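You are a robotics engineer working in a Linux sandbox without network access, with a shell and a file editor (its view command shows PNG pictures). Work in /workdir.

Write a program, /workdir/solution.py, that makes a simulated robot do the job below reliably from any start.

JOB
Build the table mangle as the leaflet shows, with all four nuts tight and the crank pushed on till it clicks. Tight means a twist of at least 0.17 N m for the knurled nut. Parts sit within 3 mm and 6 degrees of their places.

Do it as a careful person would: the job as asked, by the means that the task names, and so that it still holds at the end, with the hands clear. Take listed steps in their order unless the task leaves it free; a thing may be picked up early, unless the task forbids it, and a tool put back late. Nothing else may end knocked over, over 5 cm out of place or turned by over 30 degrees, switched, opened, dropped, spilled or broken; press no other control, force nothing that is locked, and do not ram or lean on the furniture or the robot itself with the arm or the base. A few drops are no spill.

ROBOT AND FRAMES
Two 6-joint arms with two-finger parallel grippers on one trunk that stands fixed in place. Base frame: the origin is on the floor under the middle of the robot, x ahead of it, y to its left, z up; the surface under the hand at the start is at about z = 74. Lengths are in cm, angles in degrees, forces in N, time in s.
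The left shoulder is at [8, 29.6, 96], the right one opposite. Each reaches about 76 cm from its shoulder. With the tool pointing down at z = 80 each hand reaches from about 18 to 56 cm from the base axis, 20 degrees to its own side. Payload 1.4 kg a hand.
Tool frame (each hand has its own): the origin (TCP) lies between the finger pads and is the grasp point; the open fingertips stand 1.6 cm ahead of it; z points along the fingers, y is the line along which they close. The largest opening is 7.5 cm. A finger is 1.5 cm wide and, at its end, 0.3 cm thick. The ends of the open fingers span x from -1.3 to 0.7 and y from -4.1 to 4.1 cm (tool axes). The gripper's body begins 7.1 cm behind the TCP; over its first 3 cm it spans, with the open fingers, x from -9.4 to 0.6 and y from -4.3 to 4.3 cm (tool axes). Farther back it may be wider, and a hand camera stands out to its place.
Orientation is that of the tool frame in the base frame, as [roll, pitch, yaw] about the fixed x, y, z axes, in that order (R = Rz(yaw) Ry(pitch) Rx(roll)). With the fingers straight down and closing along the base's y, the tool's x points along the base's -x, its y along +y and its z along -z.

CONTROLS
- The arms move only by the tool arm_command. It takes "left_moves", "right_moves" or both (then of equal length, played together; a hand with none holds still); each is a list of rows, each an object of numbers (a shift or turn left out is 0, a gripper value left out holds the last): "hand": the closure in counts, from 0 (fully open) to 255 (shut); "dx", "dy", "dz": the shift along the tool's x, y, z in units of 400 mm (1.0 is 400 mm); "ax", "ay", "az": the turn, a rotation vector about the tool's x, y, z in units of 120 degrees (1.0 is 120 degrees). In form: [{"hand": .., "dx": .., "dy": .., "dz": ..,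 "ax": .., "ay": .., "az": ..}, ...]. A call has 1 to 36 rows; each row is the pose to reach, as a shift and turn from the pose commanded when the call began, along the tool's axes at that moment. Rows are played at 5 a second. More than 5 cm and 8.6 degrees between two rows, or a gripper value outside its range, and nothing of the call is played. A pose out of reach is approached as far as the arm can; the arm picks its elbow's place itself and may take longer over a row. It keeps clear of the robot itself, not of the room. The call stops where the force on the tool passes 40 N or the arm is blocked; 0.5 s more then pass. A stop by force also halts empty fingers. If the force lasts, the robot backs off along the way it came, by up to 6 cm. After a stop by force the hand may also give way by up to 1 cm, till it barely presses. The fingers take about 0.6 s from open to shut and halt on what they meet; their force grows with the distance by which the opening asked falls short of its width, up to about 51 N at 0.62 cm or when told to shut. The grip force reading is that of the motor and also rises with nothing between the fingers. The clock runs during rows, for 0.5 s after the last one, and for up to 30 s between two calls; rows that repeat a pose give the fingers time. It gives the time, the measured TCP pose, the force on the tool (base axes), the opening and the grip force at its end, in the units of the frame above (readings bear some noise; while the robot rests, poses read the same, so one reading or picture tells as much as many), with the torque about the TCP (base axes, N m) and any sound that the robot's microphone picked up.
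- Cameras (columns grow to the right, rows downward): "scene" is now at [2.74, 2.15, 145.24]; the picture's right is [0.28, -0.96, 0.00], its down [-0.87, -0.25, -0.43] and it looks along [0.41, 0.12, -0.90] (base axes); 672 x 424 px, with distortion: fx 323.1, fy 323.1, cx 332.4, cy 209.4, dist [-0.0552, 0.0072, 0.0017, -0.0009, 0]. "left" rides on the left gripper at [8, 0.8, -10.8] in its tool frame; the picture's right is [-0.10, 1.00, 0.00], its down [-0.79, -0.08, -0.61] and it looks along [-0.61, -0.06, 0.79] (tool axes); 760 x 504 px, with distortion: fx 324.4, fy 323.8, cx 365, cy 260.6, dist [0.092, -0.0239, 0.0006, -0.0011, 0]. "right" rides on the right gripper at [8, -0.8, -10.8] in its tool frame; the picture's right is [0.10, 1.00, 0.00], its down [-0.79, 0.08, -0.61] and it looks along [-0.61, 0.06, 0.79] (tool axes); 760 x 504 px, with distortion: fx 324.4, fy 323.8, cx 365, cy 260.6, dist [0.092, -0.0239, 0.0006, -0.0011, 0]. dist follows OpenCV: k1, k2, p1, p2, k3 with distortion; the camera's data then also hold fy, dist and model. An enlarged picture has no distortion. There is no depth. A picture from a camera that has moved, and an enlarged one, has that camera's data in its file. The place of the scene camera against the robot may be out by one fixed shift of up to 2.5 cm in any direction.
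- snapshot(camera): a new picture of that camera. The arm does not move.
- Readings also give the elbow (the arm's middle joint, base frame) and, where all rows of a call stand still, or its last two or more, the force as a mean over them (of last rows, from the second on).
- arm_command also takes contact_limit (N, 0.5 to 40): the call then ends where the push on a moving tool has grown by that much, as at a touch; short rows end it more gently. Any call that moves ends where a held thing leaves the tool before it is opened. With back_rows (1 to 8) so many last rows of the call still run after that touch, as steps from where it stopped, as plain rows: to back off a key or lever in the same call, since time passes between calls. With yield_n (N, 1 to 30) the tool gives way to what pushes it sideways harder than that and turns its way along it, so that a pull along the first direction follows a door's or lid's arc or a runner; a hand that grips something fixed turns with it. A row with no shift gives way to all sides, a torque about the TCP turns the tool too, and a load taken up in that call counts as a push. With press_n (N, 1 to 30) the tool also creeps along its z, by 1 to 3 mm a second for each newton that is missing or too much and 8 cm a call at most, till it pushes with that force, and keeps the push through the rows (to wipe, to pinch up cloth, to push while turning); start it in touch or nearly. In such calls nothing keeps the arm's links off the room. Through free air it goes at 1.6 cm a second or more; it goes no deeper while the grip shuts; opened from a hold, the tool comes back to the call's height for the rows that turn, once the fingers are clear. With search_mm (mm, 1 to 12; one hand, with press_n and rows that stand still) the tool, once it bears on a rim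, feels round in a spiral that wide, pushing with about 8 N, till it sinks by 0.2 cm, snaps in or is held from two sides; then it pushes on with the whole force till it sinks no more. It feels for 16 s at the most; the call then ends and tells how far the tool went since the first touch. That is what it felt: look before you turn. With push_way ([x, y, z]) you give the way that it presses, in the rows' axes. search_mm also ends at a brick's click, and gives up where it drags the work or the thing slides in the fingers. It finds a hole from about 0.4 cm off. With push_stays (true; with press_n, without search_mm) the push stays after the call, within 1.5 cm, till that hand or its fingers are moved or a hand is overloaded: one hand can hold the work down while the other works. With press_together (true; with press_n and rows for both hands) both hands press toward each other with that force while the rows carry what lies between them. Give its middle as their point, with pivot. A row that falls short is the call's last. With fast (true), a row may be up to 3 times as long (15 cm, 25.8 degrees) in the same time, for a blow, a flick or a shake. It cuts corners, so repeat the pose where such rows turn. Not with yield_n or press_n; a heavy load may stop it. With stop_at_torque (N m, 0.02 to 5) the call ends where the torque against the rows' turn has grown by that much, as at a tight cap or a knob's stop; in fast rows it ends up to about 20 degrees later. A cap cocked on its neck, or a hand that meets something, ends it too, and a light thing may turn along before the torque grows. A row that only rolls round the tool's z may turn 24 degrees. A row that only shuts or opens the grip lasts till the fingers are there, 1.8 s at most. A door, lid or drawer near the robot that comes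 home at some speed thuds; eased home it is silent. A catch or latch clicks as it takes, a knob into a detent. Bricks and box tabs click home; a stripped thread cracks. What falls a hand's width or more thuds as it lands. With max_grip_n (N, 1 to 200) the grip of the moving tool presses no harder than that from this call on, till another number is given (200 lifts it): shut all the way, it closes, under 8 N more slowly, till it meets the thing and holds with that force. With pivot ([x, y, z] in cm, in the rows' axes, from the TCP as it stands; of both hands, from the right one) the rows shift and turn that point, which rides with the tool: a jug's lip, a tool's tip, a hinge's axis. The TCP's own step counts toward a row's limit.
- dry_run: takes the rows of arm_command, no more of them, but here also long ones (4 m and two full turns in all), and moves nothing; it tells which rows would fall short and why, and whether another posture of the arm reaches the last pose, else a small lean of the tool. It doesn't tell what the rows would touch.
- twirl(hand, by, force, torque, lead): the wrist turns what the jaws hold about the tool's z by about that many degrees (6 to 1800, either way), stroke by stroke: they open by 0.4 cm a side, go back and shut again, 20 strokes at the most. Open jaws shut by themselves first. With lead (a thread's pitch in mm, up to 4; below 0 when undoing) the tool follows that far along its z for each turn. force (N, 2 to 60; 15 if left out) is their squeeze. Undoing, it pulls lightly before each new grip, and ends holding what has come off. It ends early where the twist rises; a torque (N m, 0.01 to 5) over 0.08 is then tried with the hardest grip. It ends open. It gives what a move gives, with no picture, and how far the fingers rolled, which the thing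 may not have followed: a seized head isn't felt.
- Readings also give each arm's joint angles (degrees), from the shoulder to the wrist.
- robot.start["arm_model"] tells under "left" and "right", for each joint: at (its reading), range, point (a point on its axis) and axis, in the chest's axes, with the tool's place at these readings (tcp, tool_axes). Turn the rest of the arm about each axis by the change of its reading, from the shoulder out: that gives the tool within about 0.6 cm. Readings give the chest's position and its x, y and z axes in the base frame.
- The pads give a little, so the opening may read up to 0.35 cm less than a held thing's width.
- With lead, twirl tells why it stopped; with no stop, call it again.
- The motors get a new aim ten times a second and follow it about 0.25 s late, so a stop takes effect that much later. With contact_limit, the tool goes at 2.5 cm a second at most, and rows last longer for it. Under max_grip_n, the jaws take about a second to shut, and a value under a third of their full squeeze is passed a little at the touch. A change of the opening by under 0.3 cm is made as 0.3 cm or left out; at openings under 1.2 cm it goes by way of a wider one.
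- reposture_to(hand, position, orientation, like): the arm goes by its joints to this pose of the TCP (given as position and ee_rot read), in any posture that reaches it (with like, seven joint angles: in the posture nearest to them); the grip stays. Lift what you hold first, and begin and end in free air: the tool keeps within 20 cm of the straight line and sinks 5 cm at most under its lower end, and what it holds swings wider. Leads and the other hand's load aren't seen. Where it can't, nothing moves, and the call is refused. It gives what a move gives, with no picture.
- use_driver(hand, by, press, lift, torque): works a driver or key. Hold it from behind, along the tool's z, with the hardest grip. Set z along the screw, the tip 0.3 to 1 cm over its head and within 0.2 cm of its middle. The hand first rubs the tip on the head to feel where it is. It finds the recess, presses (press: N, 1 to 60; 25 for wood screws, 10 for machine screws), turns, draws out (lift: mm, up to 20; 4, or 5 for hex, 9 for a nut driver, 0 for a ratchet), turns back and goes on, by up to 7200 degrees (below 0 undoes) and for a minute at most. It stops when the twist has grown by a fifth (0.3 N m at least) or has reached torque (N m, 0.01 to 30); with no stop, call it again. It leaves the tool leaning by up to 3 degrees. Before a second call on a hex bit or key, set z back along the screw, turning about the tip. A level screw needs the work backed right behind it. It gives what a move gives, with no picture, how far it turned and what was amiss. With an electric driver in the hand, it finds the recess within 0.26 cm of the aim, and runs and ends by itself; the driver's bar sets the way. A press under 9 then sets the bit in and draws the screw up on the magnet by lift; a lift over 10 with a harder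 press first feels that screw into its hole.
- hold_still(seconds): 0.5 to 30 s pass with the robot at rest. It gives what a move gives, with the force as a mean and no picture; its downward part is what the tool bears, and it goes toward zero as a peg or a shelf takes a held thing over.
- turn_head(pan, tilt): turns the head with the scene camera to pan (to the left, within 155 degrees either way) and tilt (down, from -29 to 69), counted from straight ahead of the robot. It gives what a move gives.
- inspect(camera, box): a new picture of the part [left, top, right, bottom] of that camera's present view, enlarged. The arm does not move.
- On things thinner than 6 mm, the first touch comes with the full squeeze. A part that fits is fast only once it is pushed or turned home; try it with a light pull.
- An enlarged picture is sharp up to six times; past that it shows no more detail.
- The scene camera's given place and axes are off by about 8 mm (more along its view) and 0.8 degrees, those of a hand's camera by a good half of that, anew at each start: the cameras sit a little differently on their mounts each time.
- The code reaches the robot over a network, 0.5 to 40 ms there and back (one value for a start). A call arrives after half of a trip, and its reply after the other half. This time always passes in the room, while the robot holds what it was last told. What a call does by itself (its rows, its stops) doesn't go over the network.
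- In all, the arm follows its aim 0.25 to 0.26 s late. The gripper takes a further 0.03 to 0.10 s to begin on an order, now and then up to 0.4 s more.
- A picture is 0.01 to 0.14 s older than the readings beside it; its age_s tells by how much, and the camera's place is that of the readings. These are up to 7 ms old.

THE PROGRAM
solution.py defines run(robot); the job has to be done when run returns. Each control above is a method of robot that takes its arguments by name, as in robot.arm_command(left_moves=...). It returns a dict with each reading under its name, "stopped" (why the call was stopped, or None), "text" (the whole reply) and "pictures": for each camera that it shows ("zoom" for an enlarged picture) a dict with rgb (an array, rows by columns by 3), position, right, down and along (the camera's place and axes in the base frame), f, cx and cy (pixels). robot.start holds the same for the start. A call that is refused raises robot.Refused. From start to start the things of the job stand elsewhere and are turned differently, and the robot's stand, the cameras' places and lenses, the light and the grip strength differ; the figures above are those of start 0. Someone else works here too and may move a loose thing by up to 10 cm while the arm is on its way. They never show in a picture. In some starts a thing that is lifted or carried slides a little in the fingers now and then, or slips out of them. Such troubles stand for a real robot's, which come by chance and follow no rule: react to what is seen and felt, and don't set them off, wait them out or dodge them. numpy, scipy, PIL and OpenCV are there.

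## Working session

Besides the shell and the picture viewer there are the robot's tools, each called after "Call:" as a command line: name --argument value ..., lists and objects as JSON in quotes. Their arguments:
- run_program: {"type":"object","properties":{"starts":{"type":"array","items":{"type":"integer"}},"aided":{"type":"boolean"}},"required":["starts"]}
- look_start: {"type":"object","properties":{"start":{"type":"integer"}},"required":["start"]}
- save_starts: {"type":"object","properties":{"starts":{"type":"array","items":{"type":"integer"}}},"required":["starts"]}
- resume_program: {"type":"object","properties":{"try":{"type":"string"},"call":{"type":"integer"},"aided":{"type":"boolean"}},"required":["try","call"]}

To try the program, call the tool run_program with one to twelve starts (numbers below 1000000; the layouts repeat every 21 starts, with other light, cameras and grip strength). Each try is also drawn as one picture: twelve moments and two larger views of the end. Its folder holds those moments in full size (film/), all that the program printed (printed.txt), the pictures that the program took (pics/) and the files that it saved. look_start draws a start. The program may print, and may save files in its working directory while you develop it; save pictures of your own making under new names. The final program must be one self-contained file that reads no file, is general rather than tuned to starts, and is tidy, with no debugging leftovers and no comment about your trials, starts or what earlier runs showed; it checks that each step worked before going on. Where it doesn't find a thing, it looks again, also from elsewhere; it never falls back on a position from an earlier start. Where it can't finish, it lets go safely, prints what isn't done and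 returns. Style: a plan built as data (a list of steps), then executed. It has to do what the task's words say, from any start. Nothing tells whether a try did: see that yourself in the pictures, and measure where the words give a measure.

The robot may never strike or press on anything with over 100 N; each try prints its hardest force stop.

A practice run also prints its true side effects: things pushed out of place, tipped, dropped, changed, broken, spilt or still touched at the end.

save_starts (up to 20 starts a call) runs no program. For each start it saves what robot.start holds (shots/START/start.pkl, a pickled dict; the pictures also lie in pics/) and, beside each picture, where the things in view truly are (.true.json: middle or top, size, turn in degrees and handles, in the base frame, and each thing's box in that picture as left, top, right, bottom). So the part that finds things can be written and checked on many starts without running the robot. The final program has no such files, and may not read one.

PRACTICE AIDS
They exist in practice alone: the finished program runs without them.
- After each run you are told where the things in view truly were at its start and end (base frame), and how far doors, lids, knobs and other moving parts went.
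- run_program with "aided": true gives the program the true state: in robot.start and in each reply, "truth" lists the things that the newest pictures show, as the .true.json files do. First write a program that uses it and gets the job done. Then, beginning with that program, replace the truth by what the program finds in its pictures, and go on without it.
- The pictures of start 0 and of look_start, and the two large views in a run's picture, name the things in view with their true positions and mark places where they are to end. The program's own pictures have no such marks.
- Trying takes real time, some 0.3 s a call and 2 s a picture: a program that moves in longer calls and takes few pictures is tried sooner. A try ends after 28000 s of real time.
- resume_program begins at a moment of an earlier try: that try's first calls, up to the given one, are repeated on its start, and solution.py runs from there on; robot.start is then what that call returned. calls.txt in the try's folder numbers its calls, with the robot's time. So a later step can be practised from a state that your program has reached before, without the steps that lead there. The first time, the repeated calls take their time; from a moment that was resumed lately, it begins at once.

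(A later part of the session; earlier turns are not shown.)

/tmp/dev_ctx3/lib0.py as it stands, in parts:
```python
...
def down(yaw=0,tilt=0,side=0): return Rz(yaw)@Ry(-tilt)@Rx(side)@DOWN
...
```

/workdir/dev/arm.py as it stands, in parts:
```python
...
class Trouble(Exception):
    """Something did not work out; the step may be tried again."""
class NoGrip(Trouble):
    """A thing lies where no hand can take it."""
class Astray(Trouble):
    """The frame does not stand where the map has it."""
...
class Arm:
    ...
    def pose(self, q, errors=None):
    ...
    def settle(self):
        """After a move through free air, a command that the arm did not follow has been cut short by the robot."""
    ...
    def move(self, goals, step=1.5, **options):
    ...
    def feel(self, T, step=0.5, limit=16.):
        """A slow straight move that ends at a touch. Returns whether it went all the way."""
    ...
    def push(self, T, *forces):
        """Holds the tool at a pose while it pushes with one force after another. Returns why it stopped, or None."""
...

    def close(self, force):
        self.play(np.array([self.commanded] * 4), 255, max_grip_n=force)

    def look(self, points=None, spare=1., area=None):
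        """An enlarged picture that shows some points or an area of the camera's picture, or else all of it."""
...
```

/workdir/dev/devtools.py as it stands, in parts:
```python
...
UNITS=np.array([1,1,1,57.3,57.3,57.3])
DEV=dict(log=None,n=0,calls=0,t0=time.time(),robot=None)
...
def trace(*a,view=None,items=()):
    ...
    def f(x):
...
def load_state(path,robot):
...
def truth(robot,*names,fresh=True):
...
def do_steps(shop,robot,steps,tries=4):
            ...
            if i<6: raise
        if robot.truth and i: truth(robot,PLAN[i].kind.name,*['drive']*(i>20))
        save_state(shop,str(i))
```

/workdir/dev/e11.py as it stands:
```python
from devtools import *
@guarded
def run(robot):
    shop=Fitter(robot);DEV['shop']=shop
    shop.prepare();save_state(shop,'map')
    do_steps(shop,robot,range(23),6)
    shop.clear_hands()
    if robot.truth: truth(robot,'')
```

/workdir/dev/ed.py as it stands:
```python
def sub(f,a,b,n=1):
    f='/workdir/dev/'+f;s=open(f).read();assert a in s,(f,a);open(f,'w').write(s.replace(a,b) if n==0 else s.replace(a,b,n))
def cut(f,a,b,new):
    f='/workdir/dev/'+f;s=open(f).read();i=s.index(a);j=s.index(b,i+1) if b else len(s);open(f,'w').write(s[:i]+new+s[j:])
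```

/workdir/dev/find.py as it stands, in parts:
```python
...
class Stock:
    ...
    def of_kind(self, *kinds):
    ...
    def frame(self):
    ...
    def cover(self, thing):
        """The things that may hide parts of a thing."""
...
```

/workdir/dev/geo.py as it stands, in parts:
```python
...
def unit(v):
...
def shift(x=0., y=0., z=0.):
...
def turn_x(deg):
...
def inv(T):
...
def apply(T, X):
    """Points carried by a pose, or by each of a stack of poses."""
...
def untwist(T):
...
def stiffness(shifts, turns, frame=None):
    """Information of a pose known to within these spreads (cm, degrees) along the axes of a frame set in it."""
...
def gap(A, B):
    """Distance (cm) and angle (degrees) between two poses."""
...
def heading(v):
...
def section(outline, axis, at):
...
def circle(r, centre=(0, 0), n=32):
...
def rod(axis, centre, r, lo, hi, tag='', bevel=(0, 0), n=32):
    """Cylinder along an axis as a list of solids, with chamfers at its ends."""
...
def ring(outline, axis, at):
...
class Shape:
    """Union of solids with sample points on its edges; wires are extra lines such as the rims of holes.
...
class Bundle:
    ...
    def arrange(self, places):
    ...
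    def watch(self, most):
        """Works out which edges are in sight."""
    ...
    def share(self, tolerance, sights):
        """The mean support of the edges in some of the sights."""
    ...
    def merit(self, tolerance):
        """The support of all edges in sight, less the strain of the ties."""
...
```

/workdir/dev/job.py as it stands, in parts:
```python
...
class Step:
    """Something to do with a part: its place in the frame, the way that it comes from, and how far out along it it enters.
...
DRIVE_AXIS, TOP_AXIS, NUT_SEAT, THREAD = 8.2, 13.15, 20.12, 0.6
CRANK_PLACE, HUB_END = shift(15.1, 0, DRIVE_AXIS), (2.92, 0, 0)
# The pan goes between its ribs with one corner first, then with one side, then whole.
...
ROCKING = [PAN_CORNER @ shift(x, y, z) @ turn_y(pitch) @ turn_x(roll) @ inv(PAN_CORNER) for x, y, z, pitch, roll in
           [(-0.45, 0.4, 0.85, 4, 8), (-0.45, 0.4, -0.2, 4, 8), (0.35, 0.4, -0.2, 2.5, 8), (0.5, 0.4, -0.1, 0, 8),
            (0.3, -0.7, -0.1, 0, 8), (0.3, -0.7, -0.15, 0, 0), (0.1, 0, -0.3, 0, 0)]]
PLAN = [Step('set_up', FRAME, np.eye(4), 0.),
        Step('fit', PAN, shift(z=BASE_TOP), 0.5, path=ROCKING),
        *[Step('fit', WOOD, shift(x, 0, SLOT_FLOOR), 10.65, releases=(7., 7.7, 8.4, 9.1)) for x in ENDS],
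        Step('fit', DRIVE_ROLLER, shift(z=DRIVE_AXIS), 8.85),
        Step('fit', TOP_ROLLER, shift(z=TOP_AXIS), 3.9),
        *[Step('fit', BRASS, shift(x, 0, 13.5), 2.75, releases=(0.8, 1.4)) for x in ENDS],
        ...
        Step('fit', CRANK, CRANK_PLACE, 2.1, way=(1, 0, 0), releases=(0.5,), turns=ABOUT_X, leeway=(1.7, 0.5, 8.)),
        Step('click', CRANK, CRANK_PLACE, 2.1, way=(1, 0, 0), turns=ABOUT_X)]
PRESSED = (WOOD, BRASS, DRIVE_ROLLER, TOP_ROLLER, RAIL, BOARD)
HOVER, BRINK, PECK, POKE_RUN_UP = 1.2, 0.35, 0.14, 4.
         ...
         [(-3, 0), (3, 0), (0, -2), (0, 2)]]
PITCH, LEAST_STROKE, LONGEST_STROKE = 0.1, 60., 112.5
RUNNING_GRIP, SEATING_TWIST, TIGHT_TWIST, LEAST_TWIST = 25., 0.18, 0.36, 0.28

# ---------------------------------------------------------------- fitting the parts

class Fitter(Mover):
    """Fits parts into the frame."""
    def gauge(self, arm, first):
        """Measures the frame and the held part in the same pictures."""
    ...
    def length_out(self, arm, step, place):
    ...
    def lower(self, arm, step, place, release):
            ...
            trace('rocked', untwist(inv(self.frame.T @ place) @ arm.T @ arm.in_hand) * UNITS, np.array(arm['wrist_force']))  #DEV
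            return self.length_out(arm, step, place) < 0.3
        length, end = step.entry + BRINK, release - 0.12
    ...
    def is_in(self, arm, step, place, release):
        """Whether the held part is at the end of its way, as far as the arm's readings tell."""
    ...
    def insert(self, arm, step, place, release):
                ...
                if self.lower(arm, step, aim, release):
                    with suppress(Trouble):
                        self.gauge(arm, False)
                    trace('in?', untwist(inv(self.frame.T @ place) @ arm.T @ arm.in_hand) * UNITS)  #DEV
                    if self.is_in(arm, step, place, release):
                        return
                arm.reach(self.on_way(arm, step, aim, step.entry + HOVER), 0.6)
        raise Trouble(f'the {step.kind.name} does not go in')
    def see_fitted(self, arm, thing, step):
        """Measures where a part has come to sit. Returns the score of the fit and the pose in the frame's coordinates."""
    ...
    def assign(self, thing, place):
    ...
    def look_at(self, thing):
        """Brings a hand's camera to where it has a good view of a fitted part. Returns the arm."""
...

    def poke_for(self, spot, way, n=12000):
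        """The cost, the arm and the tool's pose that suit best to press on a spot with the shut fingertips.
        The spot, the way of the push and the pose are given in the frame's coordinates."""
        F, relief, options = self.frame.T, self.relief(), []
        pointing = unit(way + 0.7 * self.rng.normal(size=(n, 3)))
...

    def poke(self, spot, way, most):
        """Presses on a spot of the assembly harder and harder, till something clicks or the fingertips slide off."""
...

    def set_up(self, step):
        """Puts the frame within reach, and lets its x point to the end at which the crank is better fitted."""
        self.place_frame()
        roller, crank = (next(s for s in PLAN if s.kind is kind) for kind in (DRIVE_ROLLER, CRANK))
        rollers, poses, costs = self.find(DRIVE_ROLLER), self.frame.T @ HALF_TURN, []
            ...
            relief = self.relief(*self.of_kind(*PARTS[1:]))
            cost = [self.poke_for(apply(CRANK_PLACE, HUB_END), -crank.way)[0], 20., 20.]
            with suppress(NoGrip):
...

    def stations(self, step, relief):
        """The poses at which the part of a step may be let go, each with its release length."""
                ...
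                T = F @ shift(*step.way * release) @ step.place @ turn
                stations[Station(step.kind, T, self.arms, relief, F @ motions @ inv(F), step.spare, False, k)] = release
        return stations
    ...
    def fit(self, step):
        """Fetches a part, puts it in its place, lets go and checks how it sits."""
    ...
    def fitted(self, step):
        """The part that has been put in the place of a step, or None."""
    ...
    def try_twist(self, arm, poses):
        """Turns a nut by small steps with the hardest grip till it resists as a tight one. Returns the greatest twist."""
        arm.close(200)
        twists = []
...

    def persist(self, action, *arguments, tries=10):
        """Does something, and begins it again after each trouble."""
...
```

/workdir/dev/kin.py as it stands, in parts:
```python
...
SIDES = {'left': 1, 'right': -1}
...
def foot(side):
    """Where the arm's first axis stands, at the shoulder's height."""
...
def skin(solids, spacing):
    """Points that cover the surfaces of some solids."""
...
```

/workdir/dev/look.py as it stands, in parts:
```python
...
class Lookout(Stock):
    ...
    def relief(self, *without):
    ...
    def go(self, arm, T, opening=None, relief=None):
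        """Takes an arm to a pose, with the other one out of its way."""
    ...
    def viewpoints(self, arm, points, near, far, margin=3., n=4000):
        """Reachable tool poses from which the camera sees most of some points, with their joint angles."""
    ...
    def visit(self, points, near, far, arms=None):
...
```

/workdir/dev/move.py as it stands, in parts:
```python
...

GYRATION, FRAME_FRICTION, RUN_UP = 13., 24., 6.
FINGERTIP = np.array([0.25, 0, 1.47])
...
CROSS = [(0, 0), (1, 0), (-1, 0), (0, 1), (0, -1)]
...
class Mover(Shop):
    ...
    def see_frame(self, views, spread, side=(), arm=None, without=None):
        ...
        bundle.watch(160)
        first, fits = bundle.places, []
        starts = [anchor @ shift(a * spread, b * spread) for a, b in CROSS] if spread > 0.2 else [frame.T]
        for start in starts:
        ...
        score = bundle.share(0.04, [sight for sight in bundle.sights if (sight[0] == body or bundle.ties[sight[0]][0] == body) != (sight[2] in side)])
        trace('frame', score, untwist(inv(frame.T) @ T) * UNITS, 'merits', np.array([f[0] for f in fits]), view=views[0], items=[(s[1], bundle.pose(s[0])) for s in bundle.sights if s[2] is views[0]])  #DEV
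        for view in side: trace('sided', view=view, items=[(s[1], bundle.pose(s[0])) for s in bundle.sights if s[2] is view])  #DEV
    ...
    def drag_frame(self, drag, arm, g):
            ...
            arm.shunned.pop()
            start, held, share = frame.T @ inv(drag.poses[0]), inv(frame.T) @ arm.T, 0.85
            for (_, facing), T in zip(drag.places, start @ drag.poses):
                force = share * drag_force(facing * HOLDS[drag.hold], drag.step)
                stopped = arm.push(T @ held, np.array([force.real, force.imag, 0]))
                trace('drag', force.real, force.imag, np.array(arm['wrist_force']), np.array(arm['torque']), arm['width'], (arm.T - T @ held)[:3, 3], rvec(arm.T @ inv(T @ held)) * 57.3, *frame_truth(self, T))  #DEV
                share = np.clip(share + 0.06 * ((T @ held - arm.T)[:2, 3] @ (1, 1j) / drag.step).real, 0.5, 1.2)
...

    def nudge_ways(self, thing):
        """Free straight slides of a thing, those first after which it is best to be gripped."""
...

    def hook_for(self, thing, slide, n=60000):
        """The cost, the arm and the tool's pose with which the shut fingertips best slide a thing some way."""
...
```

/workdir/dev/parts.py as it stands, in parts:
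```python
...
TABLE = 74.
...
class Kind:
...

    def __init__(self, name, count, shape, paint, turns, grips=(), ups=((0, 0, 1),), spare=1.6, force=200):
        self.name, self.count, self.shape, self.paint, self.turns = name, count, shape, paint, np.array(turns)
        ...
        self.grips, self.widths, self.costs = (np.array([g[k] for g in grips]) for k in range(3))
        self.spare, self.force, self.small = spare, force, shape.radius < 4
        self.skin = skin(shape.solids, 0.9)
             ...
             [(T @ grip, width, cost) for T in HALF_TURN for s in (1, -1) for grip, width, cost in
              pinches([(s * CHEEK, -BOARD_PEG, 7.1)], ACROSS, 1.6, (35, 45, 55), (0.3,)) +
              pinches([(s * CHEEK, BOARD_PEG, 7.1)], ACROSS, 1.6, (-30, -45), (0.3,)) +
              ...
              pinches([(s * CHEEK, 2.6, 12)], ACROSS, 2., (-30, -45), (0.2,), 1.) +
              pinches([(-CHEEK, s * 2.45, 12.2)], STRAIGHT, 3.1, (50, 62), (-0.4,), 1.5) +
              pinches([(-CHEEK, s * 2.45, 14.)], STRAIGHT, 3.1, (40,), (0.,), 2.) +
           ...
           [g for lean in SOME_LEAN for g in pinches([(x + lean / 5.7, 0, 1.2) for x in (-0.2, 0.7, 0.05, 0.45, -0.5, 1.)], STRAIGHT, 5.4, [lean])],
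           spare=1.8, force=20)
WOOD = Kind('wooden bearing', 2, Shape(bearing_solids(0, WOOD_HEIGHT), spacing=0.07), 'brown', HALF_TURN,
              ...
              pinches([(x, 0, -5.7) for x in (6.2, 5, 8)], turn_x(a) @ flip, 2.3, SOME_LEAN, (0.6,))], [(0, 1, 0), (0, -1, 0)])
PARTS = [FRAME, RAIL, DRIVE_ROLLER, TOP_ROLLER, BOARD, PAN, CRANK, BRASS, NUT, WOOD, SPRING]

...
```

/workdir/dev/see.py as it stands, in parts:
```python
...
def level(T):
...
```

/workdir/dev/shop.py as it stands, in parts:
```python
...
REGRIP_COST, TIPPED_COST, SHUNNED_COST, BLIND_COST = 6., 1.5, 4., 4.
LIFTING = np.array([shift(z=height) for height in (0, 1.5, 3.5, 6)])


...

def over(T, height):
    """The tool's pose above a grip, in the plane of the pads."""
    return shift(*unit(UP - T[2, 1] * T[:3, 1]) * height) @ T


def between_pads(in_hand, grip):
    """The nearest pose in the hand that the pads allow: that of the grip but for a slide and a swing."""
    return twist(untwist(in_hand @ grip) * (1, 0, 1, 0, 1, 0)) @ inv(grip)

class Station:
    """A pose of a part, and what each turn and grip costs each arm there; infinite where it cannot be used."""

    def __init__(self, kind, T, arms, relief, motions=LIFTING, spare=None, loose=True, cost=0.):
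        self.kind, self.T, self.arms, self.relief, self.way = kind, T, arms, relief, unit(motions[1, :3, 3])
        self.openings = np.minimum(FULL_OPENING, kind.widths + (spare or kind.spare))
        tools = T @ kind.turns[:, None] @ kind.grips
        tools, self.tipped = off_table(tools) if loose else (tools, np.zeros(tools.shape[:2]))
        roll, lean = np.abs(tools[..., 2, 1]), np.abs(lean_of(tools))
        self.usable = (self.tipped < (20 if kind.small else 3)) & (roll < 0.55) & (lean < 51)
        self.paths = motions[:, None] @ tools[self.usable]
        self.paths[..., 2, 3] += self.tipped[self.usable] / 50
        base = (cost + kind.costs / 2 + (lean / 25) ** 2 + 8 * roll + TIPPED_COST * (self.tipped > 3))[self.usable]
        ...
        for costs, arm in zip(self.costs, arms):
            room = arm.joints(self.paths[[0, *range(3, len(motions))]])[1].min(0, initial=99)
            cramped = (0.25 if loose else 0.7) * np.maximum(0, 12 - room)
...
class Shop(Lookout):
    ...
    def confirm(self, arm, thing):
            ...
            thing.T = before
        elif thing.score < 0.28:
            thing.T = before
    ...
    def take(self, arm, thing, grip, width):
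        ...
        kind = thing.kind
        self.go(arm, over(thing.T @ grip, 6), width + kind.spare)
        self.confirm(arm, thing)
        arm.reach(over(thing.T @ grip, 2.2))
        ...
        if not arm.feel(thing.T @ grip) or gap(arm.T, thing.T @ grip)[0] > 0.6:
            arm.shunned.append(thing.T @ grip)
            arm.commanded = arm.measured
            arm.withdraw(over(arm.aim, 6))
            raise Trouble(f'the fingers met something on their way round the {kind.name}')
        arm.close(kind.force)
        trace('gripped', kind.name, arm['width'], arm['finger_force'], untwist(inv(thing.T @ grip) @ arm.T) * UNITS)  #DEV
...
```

```bash
cd /workdir/dev; cp -r /workdir/dev /tmp/dev_c12 2>/dev/null; cat > /tmp/e.py <<'E'
from ed import *
# --- shop
cut('shop.py','def over(T, height):','def between_pads','''def over(T, height):
    """Poses of the tool above some grips, in the plane of the pads."""
    out = np.array(T)
    out[..., :3, 3] += unit(UP - T[..., 2, 1, None] * T[..., :3, 1]) * height
    return out


''')
sub('shop.py',"LIFTING = np.array([shift(z=height) for height in (0, 1.5, 3.5, 6)])\n","")
sub('shop.py','''    """A pose of a part, and what each turn and grip costs each arm there; infinite where it cannot be used."""

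    def __init__(self, kind, T, arms, relief, motions=LIFTING, spare=None, loose=True, cost=0.):
        self.kind, self.T, self.arms, self.relief, self.way = kind, T, arms, relief, unit(motions[1, :3, 3])
''','''    """A pose of a part, and what each turn and grip costs each arm there; infinite where it cannot be used.

    A loose part is lifted from there, any other goes through some motions."""

    def __init__(self, kind, T, arms, relief, motions=None, spare=None, cost=0.):
        loose = motions is None
        self.kind, self.T, self.arms, self.relief, self.way = kind, T, arms, relief, UP if loose else unit(motions[1, :3, 3])
''')
sub('shop.py','''        self.paths = motions[:, None] @ tools[self.usable]
''','''        tools = tools[self.usable]
        self.paths = np.array([over(tools, height) for height in (0, 1.5, 3.5, 6)]) if loose else motions[:, None] @ tools
''')
sub('shop.py',"range(3, len(motions))","range(3, len(self.paths))")
sub('job.py',"step.spare, False, k)","step.spare, k)")
sub('shop.py','''        self.go(arm, over(thing.T @ grip, 6), width + kind.spare)
''','''        arm.shunned.append(thing.T @ grip)
        self.go(arm, over(thing.T @ grip, 6), width + kind.spare)
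        arm.shunned.pop()
''')
sub('shop.py',"elif thing.score < 0.28:","elif thing.score < (0.2 if kind is SPRING else 0.28):")
# --- parts
sub('parts.py',"ACROSS, 1.6, (35, 45, 55), (0.3,))","ACROSS, 1.6, (43, 50, 57), (0.3,))")
sub('parts.py',"STRAIGHT, 3.1, (50, 62), (-0.4,), 1.5)","STRAIGHT, 3.1, (62,), (-0.4,), 1.5)")
sub('parts.py',"spare=1.8, force=20)","spare=1.8)")
sub('parts.py',"spare=1.6, force=200):","spare=1.6):")
sub('parts.py',"self.spare, self.force, self.small = spare, force, shape.radius < 4","self.spare, self.small = spare, shape.radius < 4")
sub('shop.py',"arm.close(kind.force)","arm.close()")
sub('move.py',"arm.close(200)","arm.close()")
sub('job.py',"arm.close(200)","arm.close()")
sub('arm.py',"def close(self, force):","def close(self):")
sub('arm.py',"255, max_grip_n=force)","255, max_grip_n=200)")
sub('parts.py',"PARTS = [FRAME,","SHAFT_END = Shape(rod(0, (0, 0), 0.8, -13.6, -14.4, bevel=(0, 0.12)), spacing=0.05)\nPARTS = [FRAME,")
# --- move
cut('move.py',"        first, fits = bundle.places, []\n","        trace('frame', score",'''        first, sights, fits = bundle.places, bundle.sights, []
        for reach in (spread, 3 * spread):
            bundle.sights = sights
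            for start in [anchor @ shift(a * reach, b * reach) for a, b in CROSS] if reach > 0.2 else [frame.T]:
                bundle.arrange(first[:body] + [start] + first[body + 1:])
                bundle.fit(np.geomspace(max(0.2, 1.5 * reach), 0.12, 3))
                fits.append((bundle.merit(0.04), bundle.places))
            bundle.arrange(max(fits, key=lambda f: f[0])[1])
            bundle.watch(500)
            bundle.fit((0.1, 0.07))
            T, of_frame = bundle.pose(body), [body in (k, tie[0]) for k, tie in enumerate(bundle.ties)]
            score = bundle.share(0.04, [s for s in bundle.sights if of_frame[s[0]] == (s[2] in views)])
            if score > 0.45:
                break
''')
sub('move.py','''start, held, share = frame.T @ inv(drag.poses[0]), inv(frame.T) @ arm.T, 0.85''','''start, held, share, lift = frame.T @ inv(drag.poses[0]), inv(frame.T) @ arm.T, 0.85, 2.''')
sub('move.py',"np.array([force.real, force.imag, 0]))\n","np.array([force.real, force.imag, lift]))\n                lift = np.clip(lift + 0.4 * arm['wrist_force'][2], 0, 9)\n")
cut('move.py',"    def nudge_ways(self, thing):","    def hook_for",'''    def detours(self, thing, around):
        """For the shifts of a thing on a grid of centimetres, the length of the way on to where it lies free and handy."""
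        slides = table_grid(1., (-DETOUR, -DETOUR), (DETOUR + 1, DETOUR + 1)) - (0, 0, TABLE)
        moved = slides[:, :, None] + apply(thing.T, thing.kind.skin[::1 + len(thing.kind.skin) // 100])
        passable, roomy = ((around.under(moved, margin) < moved[..., 2] + 0.3).all(-1) for margin in (0.4, 2.5))
        distance = np.min([np.linalg.norm((slides + thing.centre - foot(side))[..., :2], axis=-1) for side in SIDES], 0)
        lengths = np.where(roomy & (inset(self.outline, moved).min(-1) > 2), 2 * np.maximum(0, np.abs(distance - 37) - 5), 99.)
        for _ in range(DETOUR):
            lengths = np.where(passable, np.minimum(lengths, cv2.erode(lengths, disc(1)) + 1), 99.)
        return lengths

    def nudge_ways(self, thing):
        """Free straight slides of a thing, those first after which it is best to be gripped."""
        around, points, ways = self.relief(thing), apply(thing.T, thing.kind.skin), []
        detours = self.detours(thing, around)
        for direction in section(circle(1, n=18), 2, 0):
            for length in range(1, 15):
                moved = points + length * direction
                if (around.under(moved, min(1.2, 0.2 * length)) > moved[:, 2] + 0.3).any() or inset(self.outline, moved).min() < min(0, length - 6):
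                    break
                if length in (4, 8, 14):
                    cost = self.taking_cost(thing, shift(*length * direction) @ thing.T, around)
                    detour = detours[tuple(np.round(DETOUR + length * direction[:2]).astype(int))]
                    ways.append((min(cost, 9.) + detour / 4, length * direction))
        return [way for _, way in sorted(ways, key=lambda w: w[0])]

''')
sub('move.py',"GYRATION, FRAME_FRICTION, RUN_UP = 13., 24., 6.","GYRATION, FRAME_FRICTION, RUN_UP, DETOUR = 13., 24., 6., 45")
# --- job
sub('job.py',"Step('fit', PAN, shift(z=BASE_TOP), 0.5, path=ROCKING)","Step('fit', PAN, shift(z=BASE_TOP), 0.5, path=ROCKING, leeway=(0.4, 0.3, 3.5))")
sub('job.py',"way=(1, 0, 0), turns=ABOUT_X)]","way=(1, 0, 0), turns=ABOUT_X),\n        Step('hang', CRANK, CRANK_PLACE, 0.),\n        Step('centre', DRIVE_ROLLER, shift(z=DRIVE_AXIS), 0.)]")
cut('job.py',"PECKS = ","PITCH, LEAST",'''PECKS = [[(0, 0)], [(0, 0), (-1, 0), (1, 0), (-2, 0), (2, 0)], [(0, -1), (0, 1), (-3, 0), (3, 0)], [(-1, -1), (1, 1), (-1, 1), (1, -1)],
         [(-4, 0), (4, 0), (0, -2), (0, 2)]]
''')
sub('job.py',"return self.length_out(arm, step, place) < 0.3","return self.length_out(arm, step, place) < 0.6")
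sub('job.py','''                    with suppress(Trouble):
                        self.gauge(arm, False)
                    trace('in?', untwist(inv(self.frame.T @ place) @ arm.T @ arm.in_hand) * UNITS)  #DEV
                    if self.is_in(arm, step, place, release):
                        return
''','''                    with suppress(Trouble):
                        self.gauge(arm, False)
                    trace('in?', untwist(inv(self.frame.T @ place) @ arm.T @ arm.in_hand) * UNITS)  #DEV
                    if step.path or self.is_in(arm, step, place, release):
                        return
''')
sub('job.py',"def poke_for(self, spot, way, n=12000):","def poke_for(self, spot, way, relief, n=12000):")
sub('job.py',"F, relief, options = self.frame.T, self.relief(), []","F, options = self.frame.T, []")
cut('job.py',"    def poke(self, spot, way, most):","    def set_up",'''    def poke(self, spot, way, most, depth=2.):
        """Presses on a spot of the assembly harder and harder, till something clicks or the fingertips have gone some depth."""
        cost, arm, T = self.poke_for(spot, way, self.relief())
        if arm is None:
            raise NoGrip('no hand gets to where it has to press')
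        trace('poke', arm.side, cost, T[:3, 2], T[:3, 0], depth)  #DEV
        self.go(arm, self.frame.T @ shift(*-way * POKE_RUN_UP) @ T, 0.)
        self.see_frame([arm.look()], 0.5)
        arm.reach(self.frame.T @ shift(*-way) @ T)
        direction, clicked, force, gone = self.frame.T[:3, :3] @ way, arm.clicked, 0., -1.
        arm.feel(self.frame.T @ T)
        for _ in range(30):
            off = (inv(self.frame.T) @ arm.T - T)[:3, 3]
            trace('poked', force, -direction @ arm['wrist_force'], off, gap(self.frame.T @ T, arm.T)[1], arm.clicked)  #DEV
            force, gone = force + 2.5 * (off @ way < gone + 0.08), off @ way
            if arm.clicked != clicked or force > most or gone > depth or np.linalg.norm(np.cross(off, way)) > 1.2:
                break
            if arm.push(self.frame.T @ shift(*way * (gone + 0.1)) @ T, force * direction):
                break
        arm.push(arm.T, 0 * UP)
        arm.move(self.frame.T @ shift(*-way * POKE_RUN_UP) @ T, 1.)
        arm.settle()

    def adjust(self, measure, leeway, most):
        """Pokes at the assembly till a measure, which gives the spot, the way and the distance to go, is within some leeway."""
        extra, last = 0., None
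        for _ in range(6):
            spot, way, distance = measure()
            if distance < leeway:
                return
            extra, last = extra + 0.15 if last is not None and last @ way > 0 else 0., way
            self.poke(spot, way, most, distance + extra)
        raise Trouble('a part does not stay where it is pushed')

''')
sub('job.py',"cost = [self.poke_for(apply(CRANK_PLACE, HUB_END), -crank.way)[0], 20., 20.]",
 "cost = [self.poke_for(apply(CRANK_PLACE, HUB_END), -crank.way, relief)[0], 20., 20.,\n                    self.poke_for((-SHAFT_TIP, 0, DRIVE_AXIS), crank.way, relief)[0] / 2]")
sub('job.py','''    def stations(self, step, relief):''','''    def crank_swing(self):
        """Where, which way and how far the crank's handle has to be pushed to hang straight down."""
        step = step_for(CRANK)
        crank = self.fitted(step)
        score, place = self.see_fitted(self.look_at(crank), crank, step)
        if score < 0.35:
            raise Trouble('the crank is not to be made out')
        self.assign(crank, place)
        angle = heading(place[1:3, 1])
        way = turn_x(angle - np.clip(angle, -30, 30) / 2)[:3, 1] * -np.sign(angle)
        trace('swing', angle)  #DEV
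        return apply(place, HANDLE) - HANDLE_RADIUS * way, way, math.radians(min(30, abs(angle))) * -HANDLE[2]

    def hang(self, step):
        """Turns the crank till it hangs straight down."""
        self.adjust(self.crank_swing, 0.33, 12.)

    def end_float(self):
        """Where, which way and how far the roller that has slid most along its axis has to be pushed back."""
        steps, floats = [step_for(DRIVE_ROLLER), step_for(TOP_ROLLER)], []
        tips = np.vstack([apply(self.frame.T @ step.place, ring(circle(0.6), 0, -SHAFT_TIP - 0.3)[::3]) for step in steps])
        arm = self.visit(tips, 16, 24) or self.left
        views = [arm.look(tips, 3.), arm.look()]
        if self.see_frame(views, 0.4, self.side_view(), arm) < 0.25:
            raise Astray('the frame is not where it was')
        for step in steps:
            starts = [self.frame.T @ shift(x) @ step.place for x in np.arange(-0.45, 0.46, 0.15)]
            score, T, _ = best_fit(views[:1], SHAFT_END, starts, stiffness((0.3, 0.05, 0.05), 0.1), 0.06, self.cover(self.fitted(step)), 4, 0.035)
            trace('float', score, (inv(self.frame.T) @ T)[:3, 3], view=views[0], items=[(SHAFT_END, T)])  #DEV
            if score < 0.35:
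                raise Trouble(f'the end of the {step.kind.name} is not to be made out')
            floats.append((inv(self.frame.T) @ T)[0, 3])
        k = int(abs(floats[0]) < FLOAT)
        tip = -SHAFT_TIP if floats[k] < 0 else (HUB_TIP, SHAFT_TIP)[k]
        return apply(steps[k].place, (tip + floats[k], 0, 0)), np.array([-np.sign(floats[k]), 0, 0]), abs(floats[k])

    def centre(self, step):
        """Pushes the rollers back to the middle, from where the push on the crank has slid them."""
        self.adjust(self.end_float, FLOAT, 20.)

    def stations(self, step, relief):''')
sub('job.py',"roller, crank = (next(s for s in PLAN if s.kind is kind) for kind in (DRIVE_ROLLER, CRANK))","roller, crank = step_for(DRIVE_ROLLER), step_for(CRANK)")
sub('job.py',"CRANK_PLACE, HUB_END = shift(15.1, 0, DRIVE_AXIS), (2.92, 0, 0)","CRANK_PLACE, HUB_END, HANDLE, HANDLE_RADIUS = shift(15.1, 0, DRIVE_AXIS), (2.92, 0, 0), (6.5, 0, -5.7), 1.15\nSHAFT_TIP, HUB_TIP, FLOAT = 14.4, 18.25, 0.18")
sub('job.py','''

# ---------------------------------------------------------------- fitting the parts''','''

def step_for(kind):
    """The first step that deals with a part of some kind."""
    return next(step for step in PLAN if step.kind is kind)


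# ---------------------------------------------------------------- fitting the parts''')
sub('job.py',"def persist(self, action, *arguments, tries=10):","def persist(self, action, *arguments, tries=16):")
E
PYTHONPATH=.:$PYTHONPATH python3 /tmp/e.py; sed -n '/^def ring/,/^def /p;/^def circle/,/^def /p;/^def heading/,/^def /p' geo.py; grep -n "LIFTING" *.py | head
```

```text
def heading(v):
    return math.degrees(math.atan2(v[1], v[0]))


def wrap(deg):
def circle(r, centre=(0, 0), n=32):
    a = np.arange(n) * 2 * np.pi / n
    return np.c_[np.cos(a), np.sin(a)] * r + centre


def rounded(hu, hv, r):
def ring(outline, axis, at):
    points = section(outline, axis, at)
    return np.vstack([points, points[:1]])


class Shape:
    """Union of solids with sample points on its edges; wires are extra lines such as the rims of holes.

    doubt tells how far the edges that show in a picture may lie from these."""

    def __init__(self, solids, wires=(), spacing=0.25, layout=None, doubt=0.08):
        self.solids, self.doubt = solids, doubt
        self.planes = np.vstack([s.planes for s in solids])
        self.first = np.cumsum([0] + [len(s.planes) for s in solids[:-1]])
        self.corners = np.vstack([s.corners for s in solids])
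        self.centres = np.array([s.corners.mean(0) for s in solids])
        self.radii = np.array([np.linalg.norm(s.corners - c, axis=1).max() for s, c in zip(solids, self.centres)])
        self.lo, self.hi = self.corners.min(0), self.corners.max(0)
        self.centre = (self.lo + self.hi) / 2
        self.radius = np.linalg.norm(self.corners - self.centre, axis=1).max()
        segments = [np.hstack([s.corners[s.edges[:, 0]], s.corners[s.edges[:, 1]],
                               s.planes[s.edges[:, 2], :3], s.planes[s.edges[:, 3], :3]]) for s in solids if s.drawn]
        segments += [np.hstack([w[:-1], w[1:], np.zeros((len(w) - 1, 6))]) for w in wires]
        tags = [s.tag for s in solids if s.drawn] + ['wire'] * len(wires)
        tags = np.repeat(tags, [len(s) for s in segments])
        segments = np.vstack(segments) if segments else np.zeros((0, 12))
        a, b, n1, n2 = np.split(segments, 4, axis=1)
        if layout is None:
            length = np.linalg.norm(b - a, axis=1)
            marks = np.arange(spacing / 2, length.sum(), spacing)
            index = np.searchsorted(np.cumsum(length), marks)
            long = np.nonzero(length > 1.5 * spacing)[0]
            counts = np.round(length[long] / spacing).astype(int)
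            short = length[index] <= 1.5 * spacing
            along = np.r_[1 - (np.cumsum(length)[index] - marks)[short] / length[index[short]],
                          np.concatenate([(np.arange(c) + 0.5) / c for c in counts] + [[]])]
            index = np.r_[index[short], np.repeat(long, counts)]
            keep = self._exposed(a[index] + along[:, None] * (b - a)[index], unit(b - a)[index], n1[index], n2[index])
            layout = index[keep], along[keep]
        self.layout = index, along = layout
        self.points = a[index] + along[:, None] * (b - a)[index]
        self.tangents, self.n1, self.n2, self.tags = unit(b - a)[index], n1[index], n2[index], tags[index]
        self.wire = ~self.n1.any(1)
        self.smooth = (self.n1 * self.n2).sum(1) > 0.93

    def _exposed(self, points, tangents, n1, n2):
        """Edge samples that are neither buried nor on a flat seam between two solids."""
        keep = np.ones(len(points), bool)
        smooth = (n1 * n2).sum(1) > 0.93
        keep[smooth] = self.distance(points[smooth] + 0.004 * n1[smooth]) > 0
        sharp = np.nonzero(n1.any(1) & ~smooth)[0]
        u, v = n1[sharp], np.cross(tangents[sharp], n1[sharp])
        filled = sum(self.distance(points[sharp] + 0.02 * (math.cos(a) * u + math.sin(a) * v)) < 0
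                     for a in (np.arange(24) + 0.5) * np.pi / 12)
        keep[sharp] = (np.abs(filled - 12) > 1) & (filled < 23)
        return keep

    def distance(self, X):
        """Lower bound of the distance from points to the shape, negative inside."""
        if not len(X):
            return np.zeros(0)
        return np.maximum.reduceat(X @ self.planes[:, :3].T + self.planes[:, 3], self.first, axis=1).min(1)

    def blocks(self, X, eye, grow=-0.015):
        """Which of the points are hidden from the eye by this shape."""
        hidden = np.zeros(len(X), bool)
        ray = eye - X
        reach = (ray * ray).sum(1)
        for solid, centre, radius in zip(self.solids, self.centres, self.radii):
            t = np.clip(((centre - X) * ray).sum(1) / reach, 0, 1)
            near = np.nonzero((np.linalg.norm(X + t[:, None] * ray - centre, axis=1) < radius + abs(grow)) & ~hidden)[0]
            if len(near):
                d = X[near] @ solid.planes[:, :3].T + solid.planes[:, 3] - grow
                rate = ray[near] @ solid.planes[:, :3].T
                rate[rate == 0] = 1e-12
                t = -d / rate
                hidden[near] = np.where(rate < 0, t, 0).max(1).clip(0) < np.where(rate > 0, t, 1).min(1).clip(None, 1)
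        return hidden

    def outline(self, eye):
        """Indices of the edge samples in sight of the eye, and which of them lie on a silhouette."""
        view = eye - self.points
        f1, f2 = (view * self.n1).sum(1) > 0, (view * self.n2).sum(1) > 0
        index = np.nonzero(self.wire | (f1 != f2) | (f1 & f2 & ~self.smooth))[0]
        index = index[~self.blocks(self.points[index], eye)]
        return index, (f1 != f2)[index]


# ---------------------------------------------------------------- pictures

class View:
    """A picture without lens distortion and the pose of its camera."""

    def __init__(self, picture, T=None):
        self.rgb = np.ascontiguousarray(picture['rgb'])
        self.f, self.c = float(picture['f']), np.array([picture['cx'], picture['cy']], float)
        self.size = np.array(self.rgb.shape[1::-1])
        self.valid = np.ones(self.rgb.shape[:2], np.uint8)
        if picture.get('dist') is not None:
            K = np.array([[self.f, 0, self.c[0]], [0, picture.get('fy', self.f), self.c[1]], [0, 0, 1]])
            straight = np.array([[self.f, 0, self.c[0]], [0, self.f, self.c[1]], [0, 0, 1]])
            maps = cv2.initUndistortRectifyMap(K, np.array(picture['dist'], float), None, straight,
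                                               tuple(map(int, self.size)), cv2.CV_32FC1)
            self.rgb = cv2.remap(self.rgb, *maps, cv2.INTER_LINEAR, borderMode=cv2.BORDER_REPLICATE)
            self.valid = cv2.remap(self.valid, *maps, cv2.INTER_NEAREST)
        axes = np.array([picture['right'], picture['down'], picture['along']], float).T
        self.T = pose(Rotation.from_matrix(axes).as_matrix(), picture['position']) if T is None else T
        self.glare = cv2.blur(self.rgb, (5, 5))[..., :2].min(2) > 248
        self.cover, self.tool, self._smoothed = [], None, {}

    def shrunk(self, factor):
        """The same view with fewer pixels."""
        if factor > 0.9:
            return self
        size = tuple(int(n) for n in self.size * factor)
        ratio, out = np.array(size) / self.size, copy.copy(self)
        out.rgb, out.valid, glare = (cv2.resize(a, size, interpolation=cv2.INTER_AREA)
                                     for a in (self.rgb, self.valid, self.glare.astype(np.uint8)))
        out.f, out.c, out.size = self.f * ratio.mean(), (self.c + 0.5) * ratio - 0.5, np.array(size)
        out.glare, out._smoothed = glare > 0, {}
        return out

    def pixels(self, Y):
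        """Pixels of points given in the camera's frame."""
        return Y[..., :2] / np.maximum(Y[..., 2:], 0.3) * self.f + self.c

    def project(self, X):
        return self.pixels(apply(inv(self.T), X))

    def inside(self, uv, border=2):
        ok = ((uv >= border) & (uv < self.size - 1 - border)).all(-1)
        ij = np.clip(uv, 0, self.size - 1).astype(int)
        return ok & (self.valid[ij[..., 1], ij[..., 0]] > 0)

    def on_plane(self, uv, z):
        """Where the rays of pixels meet the level plane at height z."""
        uv = np.asarray(uv, float)
        ray = np.concatenate([(uv - self.c) / self.f, np.ones(uv.shape[:-1] + (1,))], -1) @ self.T[:3, :3].T
        return self.T[:3, 3] + ray * ((z - self.T[2, 3]) / np.minimum(ray[..., 2:], -1e-3))

    def tones(self, blur):
        """Log brightness and two log colour ratios, smoothed."""
        if blur not in self._smoothed:
            log = np.log(cv2.GaussianBlur(self.rgb.astype(np.float32), (0, 0), blur) + 14)
            mix = np.array([[0.35, 0.45, 0.2], [1.1, -1.1, 0], [0.45, 0.45, -0.9]], np.float32)
            self._smoothed[blur] = log @ mix.T
        return self._smoothed[blur]

    def mask(self, shape, T):
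        """Silhouette of a shape at the pose T."""
        out = np.zeros(self.rgb.shape[:2], np.uint8)
        M = inv(self.T) @ T
        for solid in shape.solids:
            Y = apply(M, solid.corners)
            if Y[:, 2].max() > 0.5:
                cv2.fillConvexPoly(out, cv2.convexHull(np.round(self.pixels(Y) * 8).astype(np.int32)), 1, shift=3)
        return out


def sample(image, uv):
```

```bash
cd /workdir/dev; cat > /tmp/e.py <<'E'
from ed import *
sub('job.py',"force > most or gone > depth or","force > most or gone > depth - 0.05 or")
sub('job.py',"shift(*way * (gone + 0.1)) @ T, force","shift(*way * min(gone + 0.25, depth)) @ T, force")
sub('job.py',"2.5 * (off @ way < gone + 0.08)","2.5 * (off @ way < gone + 0.1)")
sub('e11.py',"range(23),6","range(len(PLAN)),9")
sub('devtools.py',"truth(robot,PLAN[i].kind.name,*['drive']*(i>20))","truth(robot,PLAN[i].kind.name,*['roller','crank']*(i>20))")
E
PYTHONPATH=.:$PYTHONPATH python3 /tmp/e.py; cat > t9.py <<'E'
from h1 import *
import time
class R: start={}
for run in ('043_start33','043_start37'):
    shop=load_state(run+'/state_22.pkl',R)
    for a in shop.arms: a.reply={a.side+'_width':7.5}
    rel=shop.relief();X=np.array([1.,0,0]);Y=np.array([0,1.,0])
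    for spot,way in [((-14.8,0,8.2),X),((-14.7,0,13.15),X),((14.7,0,13.15),-X),((18.6,0,8.2),-X),((21.6,3,2.7),-Y),((21.6,-3,2.7),Y)]:
        c,a,T=shop.poke_for(spot,way,rel);print(spot,round(c,2),a and a.side,a and T[:3,2])
    crank=shop.fitted(step_for(CRANK));print(heading(crank.place[1:3,1]))
    steps=[step_for(DRIVE_ROLLER), step_for(TOP_ROLLER)]
    tips = np.vstack([apply(shop.frame.T @ step.place, ring(circle(0.6), 0, -SHAFT_TIP - 0.3)[::3]) for step in steps])
    for a in shop.arms: print(len(shop.viewpoints(a,tips,16,24)[0]))
    print([shop.fitted(s).kind.name for s in steps])
shop=load_state('043_start32/state_0.pkl',R)
for a in shop.arms: a.reply={a.side+'_width':7.5}
pan=shop.of_kind(PAN)[0];print(level(shop.frame.T));pan.T=shop.frame.T@shift(0,13*np.sign(shop.frame.T[0,1]),0)
t=time.time();print(level(pan.T),[w[:2] for w in shop.nudge_ways(pan)[:4]],time.time()-t)
st=shop.stations(PLAN[1],shop.relief(pan));print(cheapest(list(st))[1:])
E
python3 t9.py 2>&1 | tail -24
```

```text
(-14.8, 0, 8.2) 2.35 left [ 0.62  0.68 -0.38]
(-14.7, 0, 13.15) 2.17 left [ 0.57  0.78 -0.27]
(14.7, 0, 13.15) 1.03 right [-0.94 -0.01 -0.34]
(18.6, 0, 8.2) 1.88 right [-0.89 -0.37 -0.28]
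(21.6, 3, 2.7) 1.72 right [-0.38 -0.83 -0.41]
(21.6, -3, 2.7) inf None None
11.774112572752854
4
0
['drive roller', 'top roller']
(-14.8, 0, 8.2) 1.65 left [ 0.78  0.48 -0.39]
(-14.7, 0, 13.15) 1.47 left [ 0.72  0.66 -0.21]
(14.7, 0, 13.15) 0.38 right [-0.94 -0.32 -0.09]
(18.6, 0, 8.2) 0.63 right [-0.98  0.04 -0.19]
(21.6, 3, 2.7) 3.44 right [-0.81 -0.4  -0.43]
(21.6, -3, 2.7) 2.73 left [-0.5   0.56 -0.67]
13.38700541523774
19
0
['drive roller', 'top roller']
[ 45.66  18.01 -94.17]
[ 58.63  17.06 -94.17] [array([ 0.69, -3.94]), array([ 2.  , -3.46]), array([3.06, 2.57]), array([4., 0.])] 0.3874635696411133
(np.int64(0), np.int64(1), np.int64(37))
```

```bash
cd /workdir/dev; cat > t10.py <<'E'
from h1 import *
class R: start={}
shop=load_state('043_start32/state_0.pkl',R)
for a in shop.arms: a.reply={a.side+'_width':7.5}
pan=shop.of_kind(PAN)[0];pan.T=shop.frame.T@shift(0,13*np.sign(shop.frame.T[0,1]),0)
print([(t.kind.name[:5],t.centre[:2].round()) for t in shop.things if t.centre[0]>45])
for i in range(7):
    c=shop.taking_cost(pan,pan.T,shop.relief(pan));d=shop.detours(pan,shop.relief(pan))
    print(level(pan.T),c,d[45,45])
    if np.isfinite(c): break
    ops=[]
    for rank,s in enumerate(shop.nudge_ways(pan)):
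        cost,arm,T=shop.hook_for(pan,s)
        if arm: ops.append((cost+.2*rank,s))
        if len(ops)==4: break
    print([(round(c,1),s[:2].round()) for c,s in ops]);pan.T=shift(*min(ops,key=lambda o:o[0])[1])@pan.T
E
python3 t10.py
```

```text
[('frame', array([46., 18.])), ('leafl', array([ 81., -21.])), ('feed ', array([ 58., -32.])), ('drip ', array([59., 17.])), ('crank', array([60., 60.])), ('knurl', array([ 57., -12.])), ('brass', array([61., -2.])), ('woode', array([63., -8.]))]
[ 58.63  17.06 -94.17] 3.5111172522277907 80.0012152508769
```

```bash
cd /workdir/dev; sed -i 's/shift(0,13\*/shift(0,17*/' t10.py; python3 t10.py | tail -n +2;  sed -i 's/shift(0,17\*/shift(0,21*/' t10.py; python3 t10.py | tail -n +2
```

```text
[ 62.62  16.77 -94.17] inf 82.3533590021857
[(np.float64(0.8), array([-4.,  0.])), (np.float64(1.3), array([-4.,  1.])), (np.float64(1.4), array([-4., -1.])), (np.float64(1.7), array([-3.,  2.]))]
[ 58.62  16.77 -94.17] 3.5250335631737038 80.3533590021857
[ 66.61  16.48 -94.17] inf 86.71434070372203
[(np.float64(1.2), array([-8.,  0.])), (np.float64(1.7), array([-8.,  2.])), (np.float64(1.7), array([-4.,  0.])), (np.float64(2.2), array([-7.,  4.]))]
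[ 58.61  16.48 -94.17] 3.5442196932606875 80.71434070372203
```

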